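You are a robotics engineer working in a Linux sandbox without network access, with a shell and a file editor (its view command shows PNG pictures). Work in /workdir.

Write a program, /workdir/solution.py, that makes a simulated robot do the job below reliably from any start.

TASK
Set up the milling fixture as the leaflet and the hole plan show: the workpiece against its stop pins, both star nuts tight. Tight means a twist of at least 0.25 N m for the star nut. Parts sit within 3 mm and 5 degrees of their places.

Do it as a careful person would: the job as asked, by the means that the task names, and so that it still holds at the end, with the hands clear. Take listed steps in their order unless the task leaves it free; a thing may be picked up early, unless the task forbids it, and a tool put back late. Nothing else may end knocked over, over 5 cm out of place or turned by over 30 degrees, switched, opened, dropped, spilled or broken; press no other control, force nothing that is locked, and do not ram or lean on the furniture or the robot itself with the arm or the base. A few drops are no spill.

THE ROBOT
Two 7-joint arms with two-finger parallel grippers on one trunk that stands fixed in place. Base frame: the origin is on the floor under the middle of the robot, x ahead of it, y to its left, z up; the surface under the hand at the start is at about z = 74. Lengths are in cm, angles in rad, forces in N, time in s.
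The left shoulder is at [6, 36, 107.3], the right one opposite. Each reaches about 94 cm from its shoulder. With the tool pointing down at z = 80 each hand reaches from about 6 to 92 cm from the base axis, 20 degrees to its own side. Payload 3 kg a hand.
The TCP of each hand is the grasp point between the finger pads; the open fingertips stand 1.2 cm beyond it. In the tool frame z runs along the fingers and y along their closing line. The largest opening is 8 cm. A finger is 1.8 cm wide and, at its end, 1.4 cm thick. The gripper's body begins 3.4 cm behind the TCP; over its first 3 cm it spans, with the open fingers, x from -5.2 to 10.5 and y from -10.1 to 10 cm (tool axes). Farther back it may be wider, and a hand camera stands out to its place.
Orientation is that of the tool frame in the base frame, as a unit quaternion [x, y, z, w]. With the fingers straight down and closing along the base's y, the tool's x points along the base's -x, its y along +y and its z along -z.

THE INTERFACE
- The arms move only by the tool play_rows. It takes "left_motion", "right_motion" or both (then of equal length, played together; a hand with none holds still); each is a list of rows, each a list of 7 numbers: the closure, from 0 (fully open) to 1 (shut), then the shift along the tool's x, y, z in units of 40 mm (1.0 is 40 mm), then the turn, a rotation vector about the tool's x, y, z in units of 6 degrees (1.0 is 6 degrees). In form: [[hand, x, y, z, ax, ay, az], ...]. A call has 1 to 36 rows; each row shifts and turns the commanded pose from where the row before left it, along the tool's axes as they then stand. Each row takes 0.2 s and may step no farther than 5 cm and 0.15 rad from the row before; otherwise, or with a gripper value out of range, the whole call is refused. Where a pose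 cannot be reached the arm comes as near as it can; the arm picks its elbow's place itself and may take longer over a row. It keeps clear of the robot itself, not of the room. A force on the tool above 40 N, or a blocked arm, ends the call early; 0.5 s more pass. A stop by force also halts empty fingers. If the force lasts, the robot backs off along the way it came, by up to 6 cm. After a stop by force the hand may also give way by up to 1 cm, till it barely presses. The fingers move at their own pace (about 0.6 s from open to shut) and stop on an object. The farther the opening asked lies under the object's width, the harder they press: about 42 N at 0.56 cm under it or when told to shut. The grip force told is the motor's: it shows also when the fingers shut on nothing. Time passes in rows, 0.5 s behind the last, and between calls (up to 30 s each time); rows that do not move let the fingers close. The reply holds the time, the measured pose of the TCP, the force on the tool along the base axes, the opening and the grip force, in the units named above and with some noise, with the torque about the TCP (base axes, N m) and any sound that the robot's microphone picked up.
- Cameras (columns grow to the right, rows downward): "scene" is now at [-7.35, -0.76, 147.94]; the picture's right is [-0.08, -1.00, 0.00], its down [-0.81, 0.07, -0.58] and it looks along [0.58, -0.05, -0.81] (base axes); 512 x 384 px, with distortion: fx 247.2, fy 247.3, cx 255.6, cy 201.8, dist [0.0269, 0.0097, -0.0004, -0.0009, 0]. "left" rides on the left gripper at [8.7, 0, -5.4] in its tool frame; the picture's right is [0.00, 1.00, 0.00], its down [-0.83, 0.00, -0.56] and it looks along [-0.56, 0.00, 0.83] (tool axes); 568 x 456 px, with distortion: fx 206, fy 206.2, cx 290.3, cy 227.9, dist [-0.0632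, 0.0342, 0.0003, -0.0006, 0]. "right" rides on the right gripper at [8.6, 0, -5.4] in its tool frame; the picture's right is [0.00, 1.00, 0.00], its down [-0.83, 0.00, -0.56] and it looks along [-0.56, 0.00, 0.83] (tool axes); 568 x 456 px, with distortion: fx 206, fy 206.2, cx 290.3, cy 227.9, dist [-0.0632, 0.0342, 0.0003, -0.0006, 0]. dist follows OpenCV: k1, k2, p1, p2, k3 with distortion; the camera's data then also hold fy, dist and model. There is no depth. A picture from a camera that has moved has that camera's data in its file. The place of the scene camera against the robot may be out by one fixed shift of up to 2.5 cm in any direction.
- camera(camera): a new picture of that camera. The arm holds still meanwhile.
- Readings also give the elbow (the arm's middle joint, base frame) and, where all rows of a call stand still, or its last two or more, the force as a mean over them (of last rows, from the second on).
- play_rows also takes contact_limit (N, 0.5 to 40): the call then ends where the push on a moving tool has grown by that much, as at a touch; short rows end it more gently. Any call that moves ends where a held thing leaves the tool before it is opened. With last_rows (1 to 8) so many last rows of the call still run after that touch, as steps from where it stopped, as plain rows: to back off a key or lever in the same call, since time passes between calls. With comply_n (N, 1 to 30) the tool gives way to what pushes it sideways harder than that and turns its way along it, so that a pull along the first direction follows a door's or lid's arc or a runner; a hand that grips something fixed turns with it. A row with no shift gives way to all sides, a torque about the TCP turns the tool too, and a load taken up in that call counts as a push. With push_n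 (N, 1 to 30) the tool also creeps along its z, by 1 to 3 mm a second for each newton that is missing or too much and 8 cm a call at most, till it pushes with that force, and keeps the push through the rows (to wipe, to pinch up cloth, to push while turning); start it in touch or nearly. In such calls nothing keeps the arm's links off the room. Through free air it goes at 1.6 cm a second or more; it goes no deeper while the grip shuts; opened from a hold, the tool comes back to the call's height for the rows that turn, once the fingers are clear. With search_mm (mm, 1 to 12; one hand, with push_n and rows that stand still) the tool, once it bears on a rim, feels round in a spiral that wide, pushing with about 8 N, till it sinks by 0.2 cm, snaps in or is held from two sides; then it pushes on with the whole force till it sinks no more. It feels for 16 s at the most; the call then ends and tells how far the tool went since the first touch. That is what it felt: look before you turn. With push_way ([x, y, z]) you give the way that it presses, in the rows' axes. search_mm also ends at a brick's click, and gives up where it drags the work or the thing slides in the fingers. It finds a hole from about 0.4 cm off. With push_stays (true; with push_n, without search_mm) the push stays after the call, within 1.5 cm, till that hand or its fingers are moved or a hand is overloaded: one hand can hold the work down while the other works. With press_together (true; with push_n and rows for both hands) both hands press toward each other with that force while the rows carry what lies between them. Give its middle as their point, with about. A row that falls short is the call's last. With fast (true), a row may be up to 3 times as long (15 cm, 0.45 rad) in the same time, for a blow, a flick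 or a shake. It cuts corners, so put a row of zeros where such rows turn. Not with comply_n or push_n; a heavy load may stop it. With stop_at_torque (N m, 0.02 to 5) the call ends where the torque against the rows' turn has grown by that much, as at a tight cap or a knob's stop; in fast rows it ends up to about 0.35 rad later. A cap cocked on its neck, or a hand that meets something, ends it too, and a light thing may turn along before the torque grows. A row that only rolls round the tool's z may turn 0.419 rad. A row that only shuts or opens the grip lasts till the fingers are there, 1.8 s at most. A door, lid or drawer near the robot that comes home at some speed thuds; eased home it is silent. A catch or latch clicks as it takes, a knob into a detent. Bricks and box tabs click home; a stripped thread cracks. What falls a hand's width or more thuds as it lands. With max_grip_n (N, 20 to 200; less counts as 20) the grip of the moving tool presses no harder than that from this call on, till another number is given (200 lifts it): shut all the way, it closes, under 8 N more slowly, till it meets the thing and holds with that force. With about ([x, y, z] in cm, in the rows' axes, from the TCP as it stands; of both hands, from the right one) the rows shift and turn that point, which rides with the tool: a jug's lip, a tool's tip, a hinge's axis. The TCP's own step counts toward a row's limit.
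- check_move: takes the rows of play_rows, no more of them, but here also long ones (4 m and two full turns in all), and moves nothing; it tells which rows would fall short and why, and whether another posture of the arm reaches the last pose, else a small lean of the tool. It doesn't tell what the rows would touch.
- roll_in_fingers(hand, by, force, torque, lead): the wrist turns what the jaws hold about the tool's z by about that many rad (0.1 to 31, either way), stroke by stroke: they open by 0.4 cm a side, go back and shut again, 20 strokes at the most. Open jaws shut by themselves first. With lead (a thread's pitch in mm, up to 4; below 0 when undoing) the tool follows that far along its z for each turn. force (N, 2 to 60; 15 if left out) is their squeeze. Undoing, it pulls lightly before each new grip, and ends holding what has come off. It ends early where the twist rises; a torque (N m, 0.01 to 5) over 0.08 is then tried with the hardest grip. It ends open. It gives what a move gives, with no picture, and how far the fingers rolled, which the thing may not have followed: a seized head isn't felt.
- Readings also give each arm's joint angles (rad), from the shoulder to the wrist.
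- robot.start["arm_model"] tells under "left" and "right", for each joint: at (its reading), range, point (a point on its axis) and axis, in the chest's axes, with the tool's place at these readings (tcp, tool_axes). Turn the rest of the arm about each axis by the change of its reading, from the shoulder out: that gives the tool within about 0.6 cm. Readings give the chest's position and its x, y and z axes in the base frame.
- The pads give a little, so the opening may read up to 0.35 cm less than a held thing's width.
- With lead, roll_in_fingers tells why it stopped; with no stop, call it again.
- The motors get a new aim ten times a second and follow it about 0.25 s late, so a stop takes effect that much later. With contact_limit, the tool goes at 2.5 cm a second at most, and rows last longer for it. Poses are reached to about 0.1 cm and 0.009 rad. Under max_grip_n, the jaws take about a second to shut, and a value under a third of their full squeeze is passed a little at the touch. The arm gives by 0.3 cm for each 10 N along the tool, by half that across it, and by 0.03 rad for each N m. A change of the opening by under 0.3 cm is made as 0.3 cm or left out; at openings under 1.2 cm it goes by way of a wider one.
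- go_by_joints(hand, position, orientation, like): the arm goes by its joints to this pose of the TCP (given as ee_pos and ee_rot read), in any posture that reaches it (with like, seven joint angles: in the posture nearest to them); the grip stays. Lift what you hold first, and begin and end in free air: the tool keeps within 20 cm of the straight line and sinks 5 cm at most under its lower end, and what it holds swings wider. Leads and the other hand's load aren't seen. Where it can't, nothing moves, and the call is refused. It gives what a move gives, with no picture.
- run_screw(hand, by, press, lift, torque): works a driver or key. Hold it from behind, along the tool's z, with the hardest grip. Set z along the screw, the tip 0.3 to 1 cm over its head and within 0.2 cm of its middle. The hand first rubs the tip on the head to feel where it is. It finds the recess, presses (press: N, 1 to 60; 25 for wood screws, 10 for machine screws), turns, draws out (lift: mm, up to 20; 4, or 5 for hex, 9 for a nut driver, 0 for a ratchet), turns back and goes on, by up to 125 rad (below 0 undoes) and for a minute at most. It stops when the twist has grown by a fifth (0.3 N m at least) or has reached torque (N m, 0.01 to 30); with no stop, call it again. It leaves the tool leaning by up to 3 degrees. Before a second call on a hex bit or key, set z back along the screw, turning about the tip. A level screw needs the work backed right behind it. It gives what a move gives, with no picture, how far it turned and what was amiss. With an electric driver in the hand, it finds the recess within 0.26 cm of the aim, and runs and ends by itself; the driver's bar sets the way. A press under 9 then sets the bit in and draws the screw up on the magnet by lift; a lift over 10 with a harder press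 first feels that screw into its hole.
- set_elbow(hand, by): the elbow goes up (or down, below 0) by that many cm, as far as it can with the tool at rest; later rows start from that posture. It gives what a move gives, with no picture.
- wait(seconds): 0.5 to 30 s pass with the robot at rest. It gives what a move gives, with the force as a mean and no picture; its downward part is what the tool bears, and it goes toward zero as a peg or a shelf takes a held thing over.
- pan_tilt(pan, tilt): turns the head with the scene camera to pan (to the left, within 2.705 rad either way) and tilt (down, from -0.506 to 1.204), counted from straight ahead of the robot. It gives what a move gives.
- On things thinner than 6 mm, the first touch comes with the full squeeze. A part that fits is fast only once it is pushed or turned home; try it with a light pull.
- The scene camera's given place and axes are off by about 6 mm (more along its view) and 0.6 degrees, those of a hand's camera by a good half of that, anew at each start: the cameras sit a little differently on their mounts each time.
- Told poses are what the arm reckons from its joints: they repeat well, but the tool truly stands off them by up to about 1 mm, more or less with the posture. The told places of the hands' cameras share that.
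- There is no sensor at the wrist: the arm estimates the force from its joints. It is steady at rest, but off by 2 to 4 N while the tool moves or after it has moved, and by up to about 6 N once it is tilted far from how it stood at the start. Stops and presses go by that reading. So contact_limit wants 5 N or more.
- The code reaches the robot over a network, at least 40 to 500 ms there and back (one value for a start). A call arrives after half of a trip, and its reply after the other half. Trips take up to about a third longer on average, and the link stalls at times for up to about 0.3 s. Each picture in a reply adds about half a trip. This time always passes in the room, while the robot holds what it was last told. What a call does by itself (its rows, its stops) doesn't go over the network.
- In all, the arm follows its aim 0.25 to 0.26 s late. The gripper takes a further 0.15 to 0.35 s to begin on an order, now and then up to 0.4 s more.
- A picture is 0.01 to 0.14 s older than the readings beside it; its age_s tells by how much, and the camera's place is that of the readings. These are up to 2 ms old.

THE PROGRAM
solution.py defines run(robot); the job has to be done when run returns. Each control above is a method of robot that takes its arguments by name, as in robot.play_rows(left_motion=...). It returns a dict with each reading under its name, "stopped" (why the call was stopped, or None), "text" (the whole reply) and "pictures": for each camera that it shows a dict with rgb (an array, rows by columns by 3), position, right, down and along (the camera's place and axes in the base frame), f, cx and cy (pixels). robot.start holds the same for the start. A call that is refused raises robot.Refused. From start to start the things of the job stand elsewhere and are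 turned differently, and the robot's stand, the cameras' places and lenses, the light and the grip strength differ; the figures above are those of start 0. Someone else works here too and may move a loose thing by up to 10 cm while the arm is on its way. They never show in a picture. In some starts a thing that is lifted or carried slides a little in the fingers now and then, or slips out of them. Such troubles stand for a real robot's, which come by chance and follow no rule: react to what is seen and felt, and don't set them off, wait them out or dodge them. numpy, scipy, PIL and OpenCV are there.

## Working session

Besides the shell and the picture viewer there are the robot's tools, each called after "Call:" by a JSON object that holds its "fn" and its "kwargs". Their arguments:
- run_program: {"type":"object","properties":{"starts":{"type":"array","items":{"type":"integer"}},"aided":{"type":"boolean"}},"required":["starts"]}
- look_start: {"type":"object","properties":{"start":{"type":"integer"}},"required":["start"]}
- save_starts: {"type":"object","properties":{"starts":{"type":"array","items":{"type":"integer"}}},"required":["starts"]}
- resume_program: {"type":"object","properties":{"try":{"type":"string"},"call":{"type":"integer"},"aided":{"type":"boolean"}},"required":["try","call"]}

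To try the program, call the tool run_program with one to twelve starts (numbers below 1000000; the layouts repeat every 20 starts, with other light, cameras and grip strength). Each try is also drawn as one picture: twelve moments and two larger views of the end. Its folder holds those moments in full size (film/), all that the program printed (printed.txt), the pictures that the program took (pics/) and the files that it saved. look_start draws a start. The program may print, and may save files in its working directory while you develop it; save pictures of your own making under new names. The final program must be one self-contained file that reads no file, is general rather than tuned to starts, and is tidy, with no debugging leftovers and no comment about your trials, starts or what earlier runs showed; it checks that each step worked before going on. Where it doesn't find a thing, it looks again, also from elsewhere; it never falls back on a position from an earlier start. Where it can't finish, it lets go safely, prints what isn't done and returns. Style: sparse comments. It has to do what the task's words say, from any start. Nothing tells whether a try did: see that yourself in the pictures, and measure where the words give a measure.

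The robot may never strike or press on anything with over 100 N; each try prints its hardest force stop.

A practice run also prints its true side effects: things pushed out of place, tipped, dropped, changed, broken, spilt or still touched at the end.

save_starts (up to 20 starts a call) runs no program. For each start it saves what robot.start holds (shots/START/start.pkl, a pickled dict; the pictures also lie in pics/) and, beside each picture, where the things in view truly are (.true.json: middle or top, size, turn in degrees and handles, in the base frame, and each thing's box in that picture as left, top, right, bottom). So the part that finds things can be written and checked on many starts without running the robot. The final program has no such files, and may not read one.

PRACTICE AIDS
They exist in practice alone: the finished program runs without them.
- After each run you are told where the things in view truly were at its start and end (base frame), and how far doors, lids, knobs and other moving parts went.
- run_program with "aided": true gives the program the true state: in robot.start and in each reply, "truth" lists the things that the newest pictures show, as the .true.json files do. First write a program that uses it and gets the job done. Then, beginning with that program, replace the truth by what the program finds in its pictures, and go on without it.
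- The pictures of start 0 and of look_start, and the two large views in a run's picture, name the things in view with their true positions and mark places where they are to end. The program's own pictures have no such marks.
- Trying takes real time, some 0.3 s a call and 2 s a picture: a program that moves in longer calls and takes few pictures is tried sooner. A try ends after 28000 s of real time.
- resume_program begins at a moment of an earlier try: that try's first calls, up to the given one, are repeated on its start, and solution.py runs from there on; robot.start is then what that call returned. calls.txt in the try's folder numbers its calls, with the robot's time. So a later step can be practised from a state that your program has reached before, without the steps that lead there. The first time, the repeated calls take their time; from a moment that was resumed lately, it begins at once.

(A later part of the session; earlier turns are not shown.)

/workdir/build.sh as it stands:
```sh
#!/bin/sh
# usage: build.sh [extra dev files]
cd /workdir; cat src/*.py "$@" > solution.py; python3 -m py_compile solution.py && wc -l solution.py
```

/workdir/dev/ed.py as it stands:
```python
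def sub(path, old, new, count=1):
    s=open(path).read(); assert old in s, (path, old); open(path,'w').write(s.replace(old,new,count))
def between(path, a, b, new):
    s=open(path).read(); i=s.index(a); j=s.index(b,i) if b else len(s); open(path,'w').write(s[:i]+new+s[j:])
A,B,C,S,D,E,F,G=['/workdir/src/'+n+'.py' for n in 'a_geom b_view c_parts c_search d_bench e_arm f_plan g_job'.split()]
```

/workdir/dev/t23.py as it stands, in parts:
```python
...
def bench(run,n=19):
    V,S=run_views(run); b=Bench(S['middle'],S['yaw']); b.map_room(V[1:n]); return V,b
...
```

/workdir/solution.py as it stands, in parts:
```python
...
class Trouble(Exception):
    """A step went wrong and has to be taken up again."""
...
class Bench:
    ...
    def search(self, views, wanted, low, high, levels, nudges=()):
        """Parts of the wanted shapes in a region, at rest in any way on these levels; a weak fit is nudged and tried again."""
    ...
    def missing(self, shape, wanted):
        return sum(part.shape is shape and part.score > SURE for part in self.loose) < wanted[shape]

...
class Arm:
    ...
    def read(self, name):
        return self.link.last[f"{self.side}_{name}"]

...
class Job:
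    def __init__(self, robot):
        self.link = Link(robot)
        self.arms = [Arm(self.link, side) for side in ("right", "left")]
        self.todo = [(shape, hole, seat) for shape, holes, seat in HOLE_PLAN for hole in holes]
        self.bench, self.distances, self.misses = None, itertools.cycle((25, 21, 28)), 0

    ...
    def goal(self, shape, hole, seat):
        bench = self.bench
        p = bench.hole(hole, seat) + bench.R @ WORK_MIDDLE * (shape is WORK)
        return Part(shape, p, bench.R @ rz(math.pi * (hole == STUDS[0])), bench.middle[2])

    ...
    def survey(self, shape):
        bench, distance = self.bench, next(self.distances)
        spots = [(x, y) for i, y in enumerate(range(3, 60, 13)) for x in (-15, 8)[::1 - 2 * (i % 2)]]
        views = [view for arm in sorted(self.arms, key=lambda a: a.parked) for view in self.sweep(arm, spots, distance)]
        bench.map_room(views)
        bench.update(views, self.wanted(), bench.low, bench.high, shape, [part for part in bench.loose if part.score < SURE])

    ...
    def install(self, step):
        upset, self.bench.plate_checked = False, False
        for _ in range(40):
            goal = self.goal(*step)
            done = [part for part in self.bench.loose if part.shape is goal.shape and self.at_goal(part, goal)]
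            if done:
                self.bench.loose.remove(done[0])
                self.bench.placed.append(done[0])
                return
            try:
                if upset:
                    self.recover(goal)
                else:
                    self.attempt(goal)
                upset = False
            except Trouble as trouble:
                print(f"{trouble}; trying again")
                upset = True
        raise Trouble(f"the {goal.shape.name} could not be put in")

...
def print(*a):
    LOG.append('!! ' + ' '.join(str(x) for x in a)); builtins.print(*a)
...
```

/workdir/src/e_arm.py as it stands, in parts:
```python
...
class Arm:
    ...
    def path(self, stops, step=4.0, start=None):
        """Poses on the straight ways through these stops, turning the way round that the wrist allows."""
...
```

```bash
cd /workdir && python3 - <<'E'
exec(open('dev/ed.py').read())
sub(G,'self.bench, self.distances, self.misses = None, itertools.cycle((25, 21, 28)), 0','self.bench, self.surveys, self.misses = None, 0, 0')
sub(G,'''        bench, distance = self.bench, next(self.distances)
''','''        bench, distance = self.bench, (25, 21, 28)[self.surveys % 3]
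        self.surveys += 1
''')
sub(G,'''        upset, self.bench.plate_checked = False, False
''','''        upset, self.surveys, self.bench.plate_checked = False, 0, False
''')
sub(G,'''                self.bench.placed.append(done[0])
                return
''','''                self.bench.placed.append(done[0])
                return
            if self.surveys > 5 and self.bench.missing(goal.shape, {goal.shape: 1}):
                raise Trouble(f"the {goal.shape.name} is nowhere to be seen")
''')
E
./build.sh; python3 - <<'E'
import ast,re,collections
src=open('/workdir/solution.py').read(); t=ast.parse(src)
names=collections.Counter(re.findall(r'[A-Za-z_][A-Za-z_0-9]*',src))
defs=[n.name for n in ast.walk(t) if isinstance(n,(ast.FunctionDef,ast.ClassDef))]+[x.id for n in t.body if isinstance(n,ast.Assign) for tg in n.targets for x in ast.walk(tg) if isinstance(x,ast.Name)]
defs+=[a.asname or a.name for n in t.body if isinstance(n,(ast.Import,ast.ImportFrom)) for a in n.names]
print('unused',[d for d in defs if names[d]<2])
attrs={n.attr for n in ast.walk(t) if isinstance(n,ast.Attribute) and isinstance(n.ctx,ast.Store)}-{n.attr for n in ast.walk(t) if isinstance(n,ast.Attribute) and isinstance(n.ctx,ast.Load)}
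print('attrs never read',attrs)
for f in ast.walk(t):
    if isinstance(f,ast.FunctionDef):
        st={n.id for n in ast.walk(f) if isinstance(n,ast.Name) and isinstance(n.ctx,ast.Store)}|{a.arg for a in f.args.args}
        ld={n.id for n in ast.walk(f) if isinstance(n,ast.Name) and isinstance(n.ctx,ast.Load)}
        if st-ld-{'_','self'}: print(f.name,st-ld-{'_','self'})
print(max(map(len,src.splitlines())), sum(len(l)>150 for l in src.splitlines()))
print([l for l in src.splitlines() if re.search(r'open\(|truth|pickle|print\(|#',l)])
E
```

```text
1645 solution.py
unused []
attrs never read set()
152 3
["# Brightness, red against green and blue against green, as logarithms relative to the table's wood: (low, high).", 'FAINT = 0.4  # weight of edges on bare steel, which mirrors its surroundings', '# Spread allowed in a fit, along and about three axes.', 'FOLDED = 22.0  # least distance from shoulder to wrist at which the elbow stays up', 'SIGHT = ry(-0.98)  # tool axes, turned so that z runs from the camera to the fingers', '    # Moving about', '    # Finding things', '    # Taking things up', '    # Putting things down', '                print(f"{trouble}; trying again")', '        print(f"Stopped: {trouble}. Not done: " + ", ".join(f"{shape.name} {hole}" for shape, hole, _ in job.todo))']
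```

```bash
cd /workdir; ls shots | tr '\n' ' '
```

```text
0 1 10 11 12 13 14 15 16 17 18 19 2 3 4 5 6 7 8 9 
```

Call:
{"fn": "run_program", "kwargs": {"starts": [200,201,202,203,204,205,206,207,208,209,210,211]}}

```text
start 200: the program ran to its end; ended at 1299 s after 600 calls; force stops 0; side effects: none; picture: runs/030_start200/film.png
truly, at the start (base frame, cm): rest pad middle [53.0, 47.6, 75.3], turned 109.0 degrees; rest pad middle [40.3, 33.2, 75.3], turned 42.0 degrees; rest pad middle [32.6, 8.0, 75.3], turned 59.0 degrees; stop pin middle [40.3, 37.5, 75.9], turned 131.0 degrees; stop pin middle [38.5, 21.7, 75.9], turned -106.0 degrees; stop pin middle [58.6, 35.9, 75.9], turned 123.0 degrees; heel post middle [38.1, 44.0, 76.3], turned -127.0 degrees; heel post middle [60.2, 20.9, 76.3], turned -61.0 degrees; datum ball middle [59.2, 50.4, 76.5], turned 28.0 degrees; tool setter middle [33.0, -1.9, 76.7], turned 84.0 degrees; aluminium workpiece middle [36.4, -39.8, 75.7], turned 33.0 degrees; strap clamp middle [35.0, -17.5, 74.6], turned -109.0 degrees; thick washer middle [41.3, -25.0, 74.4], turned 141.0 degrees; strap clamp middle [50.1, -56.9, 74.6], turned 147.0 degrees; thick washer middle [58.1, -24.4, 74.4], turned -171.0 degrees; star nut middle [53.2, -19.1, 75.1], turned -93.0 degrees
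truly, at the end (base frame, cm): rest pad middle [47.5, 0.0, 76.0], turned 138.0 degrees; rest pad middle [50.5, -6.0, 76.0], turned 147.0 degrees; stop pin middle [47.5, 9.0, 76.6], turned 75.0 degrees; heel post middle [50.5, -12.0, 77.0], turned -79.0 degrees; datum ball middle [56.5, 12.0, 77.2], turned 14.0 degrees; tool setter middle [44.5, -9.0, 77.4], turned -36.0 degrees; aluminium workpiece middle [49.7, 0.1, 79.1], turned 90.0 degrees; strap clamp middle [50.5, -9.3, 79.8], turned -91.0 degrees; thick washer middle [50.5, -9.0, 80.8], turned 144.0 degrees; strap clamp middle [50.5, 9.2, 79.8], turned 90.0 degrees; thick washer middle [50.4, 9.1, 80.8], turned -168.0 degrees; star nut middle [50.5, -9.0, 82.3], turned -63.0 degrees; star nut middle [50.5, 9.0, 82.3], turned 177.0 degrees; pin stand middle [48.5, 32.0, 75.0], turned -90.0 degrees
the heel post slipped out; trying again
the heel post slipped out; trying again
the star nut has slid in the fingers; trying again
the plate's holes are not seen in their places; trying again
the datum ball slipped out; trying again

start 201: the program ran to its end; ended at 1068 s after 434 calls; force stops 0; side effects: none; picture: runs/030_start201/film.png
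truly, at the start (base frame, cm): rest pad middle [30.8, 24.7, 75.3], turned -5.0 degrees; rest pad middle [30.4, -7.7, 75.3], turned 69.0 degrees; rest pad middle [32.4, 17.2, 75.3], turned 108.0 degrees; stop pin middle [40.7, 36.3, 75.9], turned -9.0 degrees; stop pin middle [37.6, 15.1, 76.4], turned 54.0 degrees; stop pin middle [46.3, 17.0, 76.4], turned -90.0 degrees; heel post middle [50.1, 34.4, 76.3], turned -121.0 degrees; heel post middle [35.3, 10.5, 76.3], turned 98.0 degrees; datum ball middle [25.8, -0.9, 76.5], turned -175.0 degrees; tool setter middle [52.2, 14.9, 76.7], turned -152.0 degrees; aluminium workpiece middle [35.3, -38.1, 75.7], turned -179.0 degrees; strap clamp middle [27.1, -22.6, 74.6], turned 27.0 degrees; thick washer middle [51.6, -38.3, 74.4], turned 69.0 degrees; strap clamp middle [33.3, -58.4, 74.6], turned -81.0 degrees; thick washer middle [29.4, -47.4, 74.4], turned 104.0 degrees; star nut middle [37.7, -45.9, 75.1], turned -8.0 degrees
truly, at the end (base frame, cm): rest pad middle [42.5, -15.0, 76.0], turned 113.0 degrees; stop pin middle [48.5, -21.0, 76.7], turned 9.0 degrees; stop pin middle [42.5, -6.0, 76.7], turned -45.0 degrees; heel post middle [45.5, -27.0, 77.0], turned 149.0 degrees; heel post middle [45.5, -3.0, 77.0], turned 98.0 degrees; datum ball middle [51.5, -3.0, 77.2], turned 37.0 degrees; tool setter middle [39.5, -24.0, 77.4], turned -93.0 degrees; aluminium workpiece middle [44.7, -14.9, 79.1], turned -90.0 degrees; strap clamp middle [45.4, -24.2, 79.8], turned -90.0 degrees; thick washer middle [45.6, -6.1, 80.8], turned 71.0 degrees; strap clamp middle [45.4, -5.7, 79.8], turned 90.0 degrees; thick washer middle [45.5, -23.9, 80.8], turned 104.0 degrees; star nut middle [45.5, -24.0, 82.3],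 turned 2.0 degrees; star nut middle [45.5, -6.0, 82.3], turned 119.0 degrees

start 202: the program ran to its end; ended at 1222 s after 515 calls; force stops 0; side effects: none; picture: runs/030_start202/film.png
truly, at the start (base frame, cm): rest pad middle [61.8, 20.7, 75.3], turned -34.0 degrees; rest pad middle [36.3, 30.8, 75.3], turned 14.0 degrees; rest pad middle [36.2, -3.6, 75.3], turned 134.0 degrees; stop pin middle [43.3, 33.4, 75.9], turned -165.0 degrees; stop pin middle [37.2, 22.3, 75.9], turned -68.0 degrees; stop pin middle [70.0, 31.5, 75.9], turned -106.0 degrees; heel post middle [43.9, 23.1, 76.3], turned -83.0 degrees; heel post middle [44.3, 44.4, 76.3], turned -15.0 degrees; datum ball middle [68.8, 13.6, 76.5], turned -68.0 degrees; tool setter middle [41.2, 5.2, 76.7], turned 180.0 degrees; aluminium workpiece middle [42.6, -30.6, 75.7], turned 72.0 degrees; strap clamp middle [54.6, -29.7, 74.6], turned 73.0 degrees; thick washer middle [62.0, -19.9, 74.4], turned -99.0 degrees; strap clamp middle [66.3, -43.4, 74.6], turned -50.0 degrees; thick washer middle [39.0, -18.3, 74.4], turned -110.0 degrees; star nut middle [68.2, -29.9, 75.1], turned -124.0 degrees
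truly, at the end (base frame, cm): rest pad middle [52.5, 0.1, 76.0], turned -79.0 degrees; rest pad middle [55.5, -6.0, 76.0], turned -107.0 degrees; stop pin middle [58.5, 6.0, 76.6], turned -81.0 degrees; stop pin middle [52.5, 9.1, 76.6], turned 63.0 degrees; stop pin middle [58.5, -6.0, 76.7], turned -63.0 degrees; heel post middle [55.5, 12.1, 77.0], turned -172.0 degrees; heel post middle [55.5, -12.0, 77.0], turned -14.0 degrees; datum ball middle [61.5, 12.0, 77.2], turned 125.0 degrees; tool setter middle [49.5, -9.0, 77.4], turned -45.0 degrees; aluminium workpiece middle [54.7, 0.1, 79.1], turned 90.0 degrees; strap clamp middle [55.5, 9.3, 79.8], turned 90.0 degrees; thick washer middle [55.5, 9.0, 80.8], turned -101.0 degrees; strap clamp middle [55.5, -9.2, 79.8], turned -89.0 degrees; thick washer middle [55.5, -8.9, 80.8], turned -108.0 degrees; star nut middle [55.5, -9.0, 82.3], turned -98.0 degrees; star nut middle [55.5, 9.0, 82.3], turned 27.0 degrees
the stop pin slipped out; trying again
the stop pin is not where it was; trying again

start 203: the program ran to its end; ended at 963 s after 443 calls; force stops 0; side effects: none; picture: runs/030_start203/film.png
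truly, at the start (base frame, cm): rest pad middle [64.4, 34.4, 75.3], turned 13.0 degrees; rest pad middle [37.3, 15.8, 75.3], turned 56.0 degrees; rest pad middle [38.6, 29.5, 75.3], turned 147.0 degrees; stop pin middle [61.7, 40.1, 75.9], turned 27.0 degrees; stop pin middle [50.7, 27.2, 76.4], turned -90.0 degrees; stop pin middle [67.7, 20.3, 75.9], turned 24.0 degrees; heel post middle [37.2, 42.4, 76.3], turned -15.0 degrees; heel post middle [37.0, 10.9, 76.3], turned 110.0 degrees; datum ball middle [45.0, 35.1, 76.5], turned -92.0 degrees; tool setter middle [63.5, 21.1, 75.3], turned -90.0 degrees; aluminium workpiece middle [44.9, -27.6, 75.7], turned 122.0 degrees; strap clamp middle [66.9, -23.8, 74.6], turned -87.0 degrees; thick washer middle [41.2, 5.2, 74.4], turned 143.0 degrees; strap clamp middle [58.4, -40.2, 74.6], turned -69.0 degrees; thick washer middle [51.9, -40.4, 74.4], turned -68.0 degrees; star nut middle [55.8, -23.7, 75.1], turned -144.0 degrees
truly, at the end (base frame, cm): rest pad middle [52.5, 0.0, 76.0], turned 13.0 degrees; rest pad middle [55.5, -6.0, 76.0], turned 41.0 degrees; stop pin middle [52.5, 9.1, 76.7], turned 27.0 degrees; stop pin middle [58.5, 6.1, 76.6], turned -104.0 degrees; stop pin middle [58.5, -5.9, 76.7], turned 53.0 degrees; heel post middle [55.5, -11.9, 77.0], turned -105.0 degrees; heel post middle [55.5, 12.0, 77.0], turned 110.0 degrees; datum ball middle [61.5, 12.1, 77.2], turned -77.0 degrees; tool setter middle [49.5, -9.0, 77.4], turned 180.0 degrees; aluminium workpiece middle [54.7, 0.1, 79.1], turned -90.0 degrees; strap clamp middle [55.5, -9.3, 79.8], turned -90.0 degrees; thick washer middle [55.5, -8.9, 80.8], turned 142.0 degrees; strap clamp middle [55.5, 9.4, 79.8], turned 90.0 degrees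; thick washer middle [55.5, 9.0, 80.8], turned -69.0 degrees; star nut middle [55.5, 9.0, 82.3], turned -128.0 degrees; star nut middle [55.5, -9.0, 82.3], turned -152.0 degrees

start 204: the program ran to its end; ended at 1025 s after 434 calls; force stops 1, the hardest at 40 N; side effects: none; picture: runs/030_start204/film.png
truly, at the start (base frame, cm): rest pad middle [28.7, 20.4, 75.3], turned -177.0 degrees; rest pad middle [56.0, 33.3, 75.3], turned -147.0 degrees; rest pad middle [33.9, 45.6, 75.3], turned 114.0 degrees; stop pin middle [26.7, 30.5, 75.9], turned 151.0 degrees; stop pin middle [40.7, 22.2, 76.4], turned -90.0 degrees; stop pin middle [55.1, 28.3, 75.9], turned -38.0 degrees; heel post middle [45.0, 43.1, 76.3], turned 101.0 degrees; heel post middle [53.1, 17.7, 76.3], turned -6.0 degrees; datum ball middle [31.7, 13.3, 76.5], turned -170.0 degrees; tool setter middle [30.8, 4.5, 76.7], turned 159.0 degrees; aluminium workpiece middle [33.1, -37.4, 75.7], turned -87.0 degrees; strap clamp middle [32.5, -21.8, 74.6], turned -77.0 degrees; thick washer middle [54.9, -47.3, 74.4], turned 73.0 degrees; strap clamp middle [44.2, -34.5, 74.6], turned 92.0 degrees; thick washer middle [25.8, -23.9, 74.4], turned 94.0 degrees; star nut middle [55.2, -30.5, 75.1], turned 74.0 degrees
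truly, at the end (base frame, cm): rest pad middle [42.5, -5.0, 76.0], turned 138.0 degrees; rest pad middle [45.5, -11.0, 76.0], turned -130.0 degrees; stop pin middle [48.5, -11.1, 76.7], turned 170.0 degrees; stop pin middle [48.5, 1.0, 76.6], turned -102.0 degrees; stop pin middle [42.5, 4.0, 76.7], turned -64.0 degrees; heel post middle [45.5, -17.0, 77.0], turned -6.0 degrees; datum ball middle [51.5, 6.9, 77.2], turned -155.0 degrees; tool setter middle [39.5, -14.0, 77.4], turned -141.0 degrees; aluminium workpiece middle [44.7, -5.0, 79.1], turned -90.0 degrees; strap clamp middle [45.5, -14.4, 79.8], turned -90.0 degrees; strap clamp middle [45.5, 4.3, 79.8], turned 90.0 degrees; thick washer middle [45.5, -14.1, 80.8], turned 94.0 degrees; star nut middle [45.5, 4.0, 82.3], turned -7.0 degrees; star nut middle [45.5, -14.0, 82.3], turned 85.0 degrees

start 205: the program ran to its end; ended at 1143 s after 451 calls; force stops 0; side effects: none; picture: runs/030_start205/film.png
truly, at the start (base frame, cm): rest pad middle [36.7, 18.2, 75.3], turned -174.0 degrees; rest pad middle [34.2, 9.0, 75.3], turned 107.0 degrees; rest pad middle [59.0, 33.8, 75.3], turned 70.0 degrees; stop pin middle [46.1, 35.6, 76.4], turned -90.0 degrees; stop pin middle [32.7, 17.8, 75.9], turned -101.0 degrees; stop pin middle [67.6, 28.6, 75.9], turned -146.0 degrees; heel post middle [32.8, 1.4, 76.3], turned 177.0 degrees; heel post middle [61.0, 42.3, 76.3], turned 82.0 degrees; datum ball middle [66.4, 18.3, 76.5], turned 169.0 degrees; tool setter middle [40.5, 31.3, 76.7], turned -2.0 degrees; aluminium workpiece middle [36.1, -40.9, 75.7], turned 102.0 degrees; strap clamp middle [35.2, -24.4, 74.6], turned 58.0 degrees; thick washer middle [60.5, -33.8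, 74.4], turned 60.0 degrees; strap clamp middle [46.0, -25.2, 74.6], turned 88.0 degrees; thick washer middle [36.0, -7.4, 74.4], turned -14.0 degrees; star nut middle [54.1, -24.6, 75.1], turned 165.0 degrees
truly, at the end (base frame, cm): rest pad middle [50.4, -6.0, 76.0], turned -114.0 degrees; rest pad middle [47.4, 0.0, 76.0], turned 70.0 degrees; stop pin middle [53.5, 6.0, 76.6], turned -104.0 degrees; stop pin middle [47.5, 9.0, 76.7], turned 81.0 degrees; stop pin middle [53.5, -6.0, 76.7], turned -117.0 degrees; heel post middle [50.5, 12.0, 77.0], turned 176.0 degrees; heel post middle [50.5, -12.0, 77.0], turned 7.0 degrees; datum ball middle [56.5, 11.9, 77.2], turned -11.0 degrees; tool setter middle [44.5, -9.0, 77.4], turned -152.0 degrees; aluminium workpiece middle [49.7, 0.1, 79.1], turned 90.0 degrees; strap clamp middle [50.4, -9.2, 79.8], turned -90.0 degrees; thick washer middle [50.5, 8.9, 80.8], turned 60.0 degrees; strap clamp middle [50.4, 9.3, 79.8], turned 90.0 degrees; thick washer middle [50.5, -9.1, 80.8], turned -15.0 degrees; star nut middle [50.5, 9.0, 82.3], turned -167.0 degrees; star nut middle [50.4, -9.0, 82.3], turned 59.0 degrees
the workpiece slipped out; trying again

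start 206: the program ran to its end; ended at 1135 s after 486 calls; force stops 0; side effects: none; picture: runs/030_start206/film.png
truly, at the start (base frame, cm): rest pad middle [73.1, 32.9, 75.3], turned 51.0 degrees; rest pad middle [75.4, 37.5, 75.3], turned 108.0 degrees; rest pad middle [70.6, 9.2, 75.3], turned 162.0 degrees; stop pin middle [53.1, 36.1, 75.9], turned -151.0 degrees; stop pin middle [55.1, 16.4, 75.9], turned -37.0 degrees; stop pin middle [66.3, 22.0, 76.4], turned -90.0 degrees; heel post middle [49.4, -4.1, 76.3], turned 175.0 degrees; heel post middle [49.8, 25.5, 76.3], turned -27.0 degrees; datum ball middle [47.8, 7.1, 76.5], turned -146.0 degrees; tool setter middle [48.1, 35.3, 76.7], turned 20.0 degrees; aluminium workpiece middle [51.8, -50.2, 75.7], turned 144.0 degrees; strap clamp middle [50.8, -27.3, 74.6], turned 61.0 degrees; thick washer middle [56.4, -38.1, 74.4], turned -72.0 degrees; strap clamp middle [67.2, -30.7, 74.6], turned -36.0 degrees; thick washer middle [70.3, -55.0, 74.4], turned 153.0 degrees; star nut middle [67.1, -38.5, 75.1], turned 1.0 degrees
truly, at the end (base frame, cm): rest pad middle [62.5, -10.0, 76.0], turned 114.0 degrees; stop pin middle [68.5, -16.0, 76.6], turned -62.0 degrees; stop pin middle [62.5, -0.9, 76.6], turned -153.0 degrees; stop pin middle [68.5, -4.0, 76.6], turned -104.0 degrees; heel post middle [65.5, 2.0, 77.0], turned 160.0 degrees; heel post middle [65.5, -21.9, 77.0], turned -27.0 degrees; datum ball middle [71.5, 2.0, 77.2], turned -86.0 degrees; tool setter middle [59.5, -19.0, 77.4], turned 80.0 degrees; aluminium workpiece middle [64.7, -9.9, 79.1], turned -90.0 degrees; strap clamp middle [65.5, -0.8, 79.8], turned 89.0 degrees; thick washer middle [65.5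, -1.0, 80.8], turned -73.0 degrees; strap clamp middle [65.6, -19.3, 79.8], turned -90.0 degrees; thick washer middle [65.5, -19.0, 80.8], turned 155.0 degrees; star nut middle [65.5, -19.0, 82.3], turned 22.0 degrees; star nut middle [65.5, -1.0, 82.3], turned 27.0 degrees
the rest pad slipped out; trying again

start 207: the program ran to its end; ended at 1438 s after 655 calls; force stops 0; side effects: none; picture: runs/030_start207/film.png
truly, at the start (base frame, cm): rest pad middle [45.2, 23.5, 75.3], turned 8.0 degrees; rest pad middle [40.3, 5.9, 75.3], turned -11.0 degrees; rest pad middle [40.2, -3.3, 75.3], turned 15.0 degrees; stop pin middle [39.4, 25.2, 75.9], turned 123.0 degrees; stop pin middle [45.0, 13.4, 75.9], turned 174.0 degrees; stop pin middle [64.2, 10.3, 75.9], turned -105.0 degrees; heel post middle [66.4, 23.9, 76.3], turned 98.0 degrees; heel post middle [40.4, -10.8, 76.3], turned 72.0 degrees; datum ball middle [47.2, 35.1, 76.5], turned -103.0 degrees; tool setter middle [40.3, 36.4, 76.7], turned 84.0 degrees; aluminium workpiece middle [44.1, -48.7, 75.7], turned 91.0 degrees; strap clamp middle [67.7, -25.5, 74.6], turned -91.0 degrees; thick washer middle [41.9, -36.3, 74.4], turned -52.0 degrees; strap clamp middle [53.8, -37.3, 74.6], turned 118.0 degrees; thick washer middle [70.1, -55.8, 74.4], turned -31.0 degrees; star nut middle [55.5, -52.4, 75.1], turned 161.0 degrees
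truly, at the end (base frame, cm): rest pad middle [55.5, -9.0, 76.0], turned -86.0 degrees; rest pad middle [52.5, -15.0, 76.0], turned 16.0 degrees; stop pin middle [52.4, -5.9, 76.6], turned -153.0 degrees; heel post middle [55.5, -27.0, 77.0], turned 143.0 degrees; heel post middle [55.5, -3.0, 77.0], turned 42.0 degrees; datum ball middle [61.5, -3.0, 77.2], turned 29.0 degrees; tool setter middle [49.5, -24.0, 77.4], turned -66.0 degrees; aluminium workpiece middle [54.7, -14.9, 79.1], turned 90.0 degrees; strap clamp middle [55.5, -24.2, 79.8], turned -90.0 degrees; thick washer middle [55.5, -23.9, 80.8], turned -53.0 degrees; strap clamp middle [55.4, -5.6, 79.8], turned 90.0 degrees; thick washer middle [55.4, -6.0, 80.8], turned -17.0 degrees; star nut middle [55.5, -6.0, 82.3], turned -164.0 degrees; star nut middle [55.5, -24.0, 82.3], turned 69.0 degrees
the stop pin is not where it was; trying again
the strap clamp slipped out; trying again
the datum ball slipped out; trying again
the fingers missed the datum ball; trying again
the datum ball is not seen in its place; trying again

start 208: the program ran to its end; ended at 1140 s after 497 calls; force stops 0; side effects: none; picture: runs/030_start208/film.png
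truly, at the start (base frame, cm): rest pad middle [52.7, 39.9, 75.3], turned -24.0 degrees; rest pad middle [62.7, 15.8, 75.3], turned -64.0 degrees; rest pad middle [30.2, 15.3, 75.3], turned -11.0 degrees; stop pin middle [27.8, 37.3, 75.9], turned 170.0 degrees; stop pin middle [28.2, 22.3, 75.9], turned 174.0 degrees; stop pin middle [52.7, 32.7, 75.0], turned 90.0 degrees; heel post middle [28.0, 27.6, 76.3], turned 59.0 degrees; heel post middle [55.9, 24.4, 76.3], turned -177.0 degrees; datum ball middle [56.6, 30.4, 76.5], turned -88.0 degrees; tool setter middle [57.3, 35.9, 76.7], turned 139.0 degrees; aluminium workpiece middle [30.7, -32.5, 75.7], turned -119.0 degrees; strap clamp middle [43.8, -20.4, 74.6], turned -139.0 degrees; thick washer middle [31.7, -20.6, 74.4], turned 14.0 degrees; strap clamp middle [45.9, -55.0, 74.6], turned -106.0 degrees; thick washer middle [27.3, -4.9, 74.4], turned 138.0 degrees; star nut middle [57.8, -36.8, 75.1], turned 96.0 degrees
truly, at the end (base frame, cm): rest pad middle [45.5, -6.0, 76.0], turned 159.0 degrees; stop pin middle [48.5, 6.0, 76.6], turned -132.0 degrees; stop pin middle [42.5, 9.0, 76.6], turned 51.0 degrees; stop pin middle [48.5, -6.0, 76.6], turned 45.0 degrees; heel post middle [45.5, -12.0, 77.0], turned 14.0 degrees; heel post middle [45.5, 12.0, 77.0], turned 48.0 degrees; datum ball middle [51.5, 12.0, 77.2], turned -104.0 degrees; tool setter middle [39.5, -9.0, 77.4], turned -86.0 degrees; aluminium workpiece middle [44.7, 0.1, 79.1], turned -90.0 degrees; strap clamp middle [45.5, -9.3, 79.8], turned -89.0 degrees; thick washer middle [45.5, -9.0, 80.8], turned 15.0 degrees; strap clamp middle [45.5, 9.2, 79.8], turned 90.0 degrees; thick washer middle [45.5, 8.9, 80.8], turned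 137.0 degrees; star nut middle [45.5, 9.0, 82.3], turned 121.0 degrees; star nut middle [45.5, -9.0, 82.3], turned 49.0 degrees; pin stand middle [43.5, 32.0, 75.0], turned -90.0 degrees
the plate's holes are not seen in their places; trying again

start 209: the program ran to its end; ended at 1155 s after 530 calls; force stops 1, the hardest at 40 N; side effects: none; picture: runs/030_start209/film.png
truly, at the start (base frame, cm): rest pad middle [44.7, 37.3, 75.3], turned 177.0 degrees; rest pad middle [67.7, 16.8, 75.3], turned -76.0 degrees; rest pad middle [65.9, 42.7, 75.3], turned -146.0 degrees; stop pin middle [40.0, 26.8, 75.9], turned 90.0 degrees; stop pin middle [53.0, 16.8, 76.4], turned -95.0 degrees; stop pin middle [58.9, 21.1, 76.4], turned -95.0 degrees; heel post middle [50.2, 21.7, 76.6], turned 160.0 degrees; heel post middle [45.5, 25.9, 76.3], turned -126.0 degrees; datum ball middle [66.1, 22.1, 76.5], turned 27.0 degrees; tool setter middle [37.5, 8.7, 76.7], turned 162.0 degrees; aluminium workpiece middle [41.4, -49.2, 75.7], turned 111.0 degrees; strap clamp middle [39.9, -28.8, 74.6], turned 50.0 degrees; thick washer middle [50.2, -29.0, 74.4], turned -86.0 degrees; strap clamp middle [54.8, -51.2, 74.6], turned 104.0 degrees; thick washer middle [50.0, -35.4, 74.4], turned 6.0 degrees; star nut middle [67.6, -43.0, 75.1], turned -157.0 degrees
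truly, at the end (base frame, cm): rest pad middle [52.5, -10.0, 76.0], turned -108.0 degrees; stop pin middle [58.5, -16.0, 76.7], turned -171.0 degrees; stop pin middle [52.5, -1.0, 76.6], turned 145.0 degrees; stop pin middle [58.5, -4.0, 76.7], turned -45.0 degrees; heel post middle [55.5, -22.0, 77.0], turned -103.0 degrees; heel post middle [55.5, 2.0, 77.0], turned -125.0 degrees; datum ball middle [61.5, 2.0, 77.2], turned 42.0 degrees; tool setter middle [49.5, -19.0, 77.4], turned -18.0 degrees; aluminium workpiece middle [54.7, -10.0, 79.1], turned 90.0 degrees; strap clamp middle [55.6, -19.3, 79.8], turned -89.0 degrees; thick washer middle [55.5, -18.9, 80.8], turned -70.0 degrees; strap clamp middle [55.5, -0.7, 79.8], turned 89.0 degrees; thick washer middle [55.5, -1.0, 80.8], turned 34.0 degrees; star nut middle [55.5, -1.0, 82.3], turned -126.0 degrees; star nut middle [55.5, -19.0, 82.3], turned -57.0 degrees
the rest pad slipped out; trying again
the stop pin is not where it was; trying again
the stop pin slipped out; trying again

start 210: the program ran to its end; ended at 1018 s after 434 calls; force stops 0; side effects: none; picture: runs/030_start210/film.png
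truly, at the start (base frame, cm): rest pad middle [28.7, 14.8, 75.3], turned 105.0 degrees; rest pad middle [27.2, -4.4, 75.3], turned 173.0 degrees; rest pad middle [27.4, 9.3, 75.3], turned 146.0 degrees; stop pin middle [52.8, 31.4, 75.9], turned 143.0 degrees; stop pin middle [40.7, 12.2, 76.4], turned -90.0 degrees; stop pin middle [54.1, 13.4, 75.9], turned -66.0 degrees; heel post middle [51.8, 22.2, 76.3], turned -86.0 degrees; heel post middle [28.0, 1.2, 76.3], turned 177.0 degrees; datum ball middle [52.1, 9.2, 76.5], turned -169.0 degrees; tool setter middle [32.7, -6.5, 76.7], turned -180.0 degrees; aluminium workpiece middle [35.6, -48.1, 75.7], turned 98.0 degrees; strap clamp middle [52.1, -43.1, 74.6], turned -148.0 degrees; thick washer middle [29.1, -13.8, 74.4], turned 47.0 degrees; strap clamp middle [29.2, -23.3, 74.6], turned -134.0 degrees; thick washer middle [37.4, -34.0, 74.4], turned 5.0 degrees; star nut middle [54.9, -57.1, 75.1], turned -113.0 degrees
truly, at the end (base frame, cm): rest pad middle [42.5, -15.0, 76.0], turned 104.0 degrees; rest pad middle [45.5, -21.0, 76.0], turned 172.0 degrees; rest pad middle [45.5, -9.0, 76.0], turned 41.0 degrees; stop pin middle [48.5, -21.0, 76.7], turned 154.0 degrees; stop pin middle [42.5, -6.0, 76.6], turned 153.0 degrees; stop pin middle [48.5, -9.0, 76.6], turned -132.0 degrees; heel post middle [45.5, -27.0, 77.0], turned -86.0 degrees; heel post middle [45.5, -3.0, 77.0], turned 176.0 degrees; datum ball middle [51.5, -3.0, 77.2], turned 175.0 degrees; tool setter middle [39.5, -24.0, 77.4], turned -135.0 degrees; aluminium workpiece middle [44.7, -15.0, 79.1], turned -90.0 degrees; strap clamp middle [45.4, -24.3, 79.8], turned -88.0 degrees; thick washer middle [45.5, -23.9, 80.8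], turned 49.0 degrees; strap clamp middle [45.5, -5.8, 79.8], turned 90.0 degrees; thick washer middle [45.5, -6.1, 80.8], turned 5.0 degrees; star nut middle [45.5, -24.0, 82.3], turned -73.0 degrees

start 211: the program ran to its end; ended at 935 s after 434 calls; force stops 0; side effects: none; picture: runs/030_start211/film.png
truly, at the start (base frame, cm): rest pad middle [58.7, 3.6, 75.3], turned 149.0 degrees; rest pad middle [31.0, 1.6, 75.3], turned 12.0 degrees; rest pad middle [58.2, 9.9, 75.3], turned 167.0 degrees; stop pin middle [36.3, 9.4, 75.9], turned -92.0 degrees; stop pin middle [45.7, 12.2, 76.4], turned -90.0 degrees; stop pin middle [51.3, 17.0, 76.4], turned -90.0 degrees; heel post middle [56.0, 19.0, 76.3], turned 129.0 degrees; heel post middle [30.7, -3.8, 76.3], turned -6.0 degrees; datum ball middle [37.9, 5.1, 76.5], turned 47.0 degrees; tool setter middle [35.5, 26.3, 76.7], turned 33.0 degrees; aluminium workpiece middle [40.8, -41.0, 75.7], turned 104.0 degrees; strap clamp middle [60.9, -39.5, 74.6], turned -78.0 degrees; thick washer middle [48.9, -33.5, 74.4], turned -111.0 degrees; strap clamp middle [35.1, -57.5, 74.6], turned 36.0 degrees; thick washer middle [33.8, -28.3, 74.4], turned 164.0 degrees; star nut middle [50.9, -43.4, 75.1], turned 120.0 degrees
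truly, at the end (base frame, cm): rest pad middle [50.5, -21.0, 76.0], turned -149.0 degrees; rest pad middle [47.5, -15.0, 76.0], turned 12.0 degrees; rest pad middle [50.5, -9.0, 76.0], turned 107.0 degrees; stop pin middle [47.4, -6.0, 76.7], turned -5.0 degrees; heel post middle [50.5, -27.0, 77.0], turned 158.0 degrees; heel post middle [50.5, -3.0, 77.0], turned -6.0 degrees; datum ball middle [56.4, -3.0, 77.2], turned -133.0 degrees; tool setter middle [44.5, -24.0, 77.4], turned -132.0 degrees; aluminium workpiece middle [49.7, -14.9, 79.1], turned 90.0 degrees; strap clamp middle [50.4, -24.2, 79.8], turned -90.0 degrees; thick washer middle [50.4, -24.0, 80.8], turned -110.0 degrees; strap clamp middle [50.4, -5.8, 79.8], turned 90.0 degrees; thick washer middle [50.5, -6.1, 80.8], turned 164.0 degrees; star nut middle [50.5, -6.0, 82.3], turned 149.0 degrees; star nut middle [50.5, -24.0, 82.3], turned 123.0 degrees
the strap clamp is not where it was; trying again
```

```bash
cd /workdir && cp solution.py dev/final_v1.py; ls runs/030_start200 runs/030_start200/film; grep -n "roll_in" runs/030_start2*/calls.txt | cut -c1-260 | head -12; tail -3 runs/030_start200/calls.txt | cut -c1-300
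```

```text
runs/030_start200:
calls.txt
film
film.png
pics
printed.txt
solution.py

runs/030_start200/film:
00_0s.png
01_43s.png
02_104s.png
03_134s.png
04_197s.png
05_279s.png
06_386s.png
07_541s.png
08_793s.png
09_981s.png
10_1165s.png
11_1299s.png
runs/030_start200/calls.txt:448:448 793.3 s roll_in_fingers
runs/030_start200/calls.txt:449:449 859.3 s roll_in_fingers
runs/030_start200/calls.txt:450:450 886.2 s roll_in_fingers
runs/030_start200/calls.txt:471:471 981.4 s roll_in_fingers
runs/030_start200/calls.txt:472:472 1049.1 s roll_in_fingers
runs/030_start200/calls.txt:473:473 1075.2 s roll_in_fingers
runs/030_start201/calls.txt:359:359 687.7 s roll_in_fingers
runs/030_start201/calls.txt:360:360 753.5 s roll_in_fingers
runs/030_start201/calls.txt:361:361 791.1 s roll_in_fingers
runs/030_start201/calls.txt:382:382 884.3 s roll_in_fingers
runs/030_start201/calls.txt:383:383 949.1 s roll_in_fingers
runs/030_start201/calls.txt:384:384 985.2 s roll_in_fingers
598 1290.8 s play_rows
599 1296.1 s play_rows
600 1299.1 s go_by_joints
```

View /workdir/runs/030_start200/film.png

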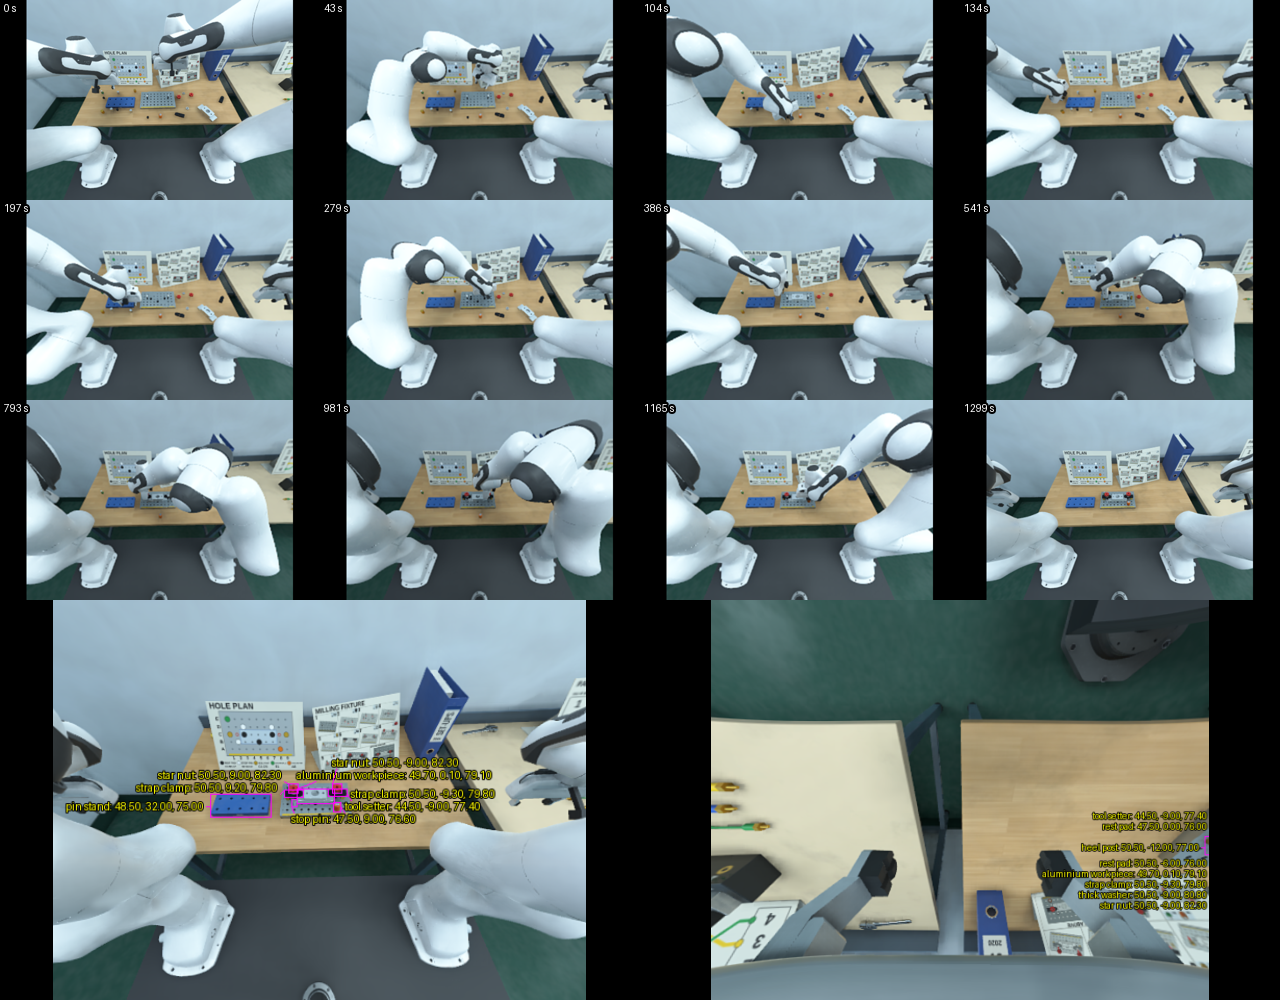

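```bash
cd /workdir && cat > dev/ends.py <<'E'
import sys,glob,os,json,cv2,numpy as np
ims=[]
for d in sorted(glob.glob(f'runs/{sys.argv[1]}_*')):
    fs=sorted(glob.glob(d+'/pics/*.png'),key=lambda f:int(os.path.basename(f).split('_')[0]))
    im=cv2.imread(fs[-1])[::-1,::-1][60:]
    im=cv2.resize(im,(426,297),interpolation=cv2.INTER_AREA); cv2.putText(im,d[-3:],(4,16),0,0.6,(0,255,255),2); ims.append(im)
while len(ims)%3: ims.append(ims[0]*0)
cv2.imwrite('v/a.png',np.vstack([np.hstack(ims[i:i+3]) for i in range(0,len(ims),3)]))
E
python3 dev/ends.py 030; for d in runs/030_*; do echo $d $(grep -c roll_in $d/calls.txt) $(grep -c Stopped $d/printed.txt); done
```

```text
runs/030_start200 6 0
runs/030_start201 6 0
runs/030_start202 6 0
runs/030_start203 6 0
runs/030_start204 6 0
runs/030_start205 6 0
runs/030_start206 6 0
runs/030_start207 6 0
runs/030_start208 6 0
runs/030_start209 6 0
runs/030_start210 6 0
runs/030_start211 6 0
```

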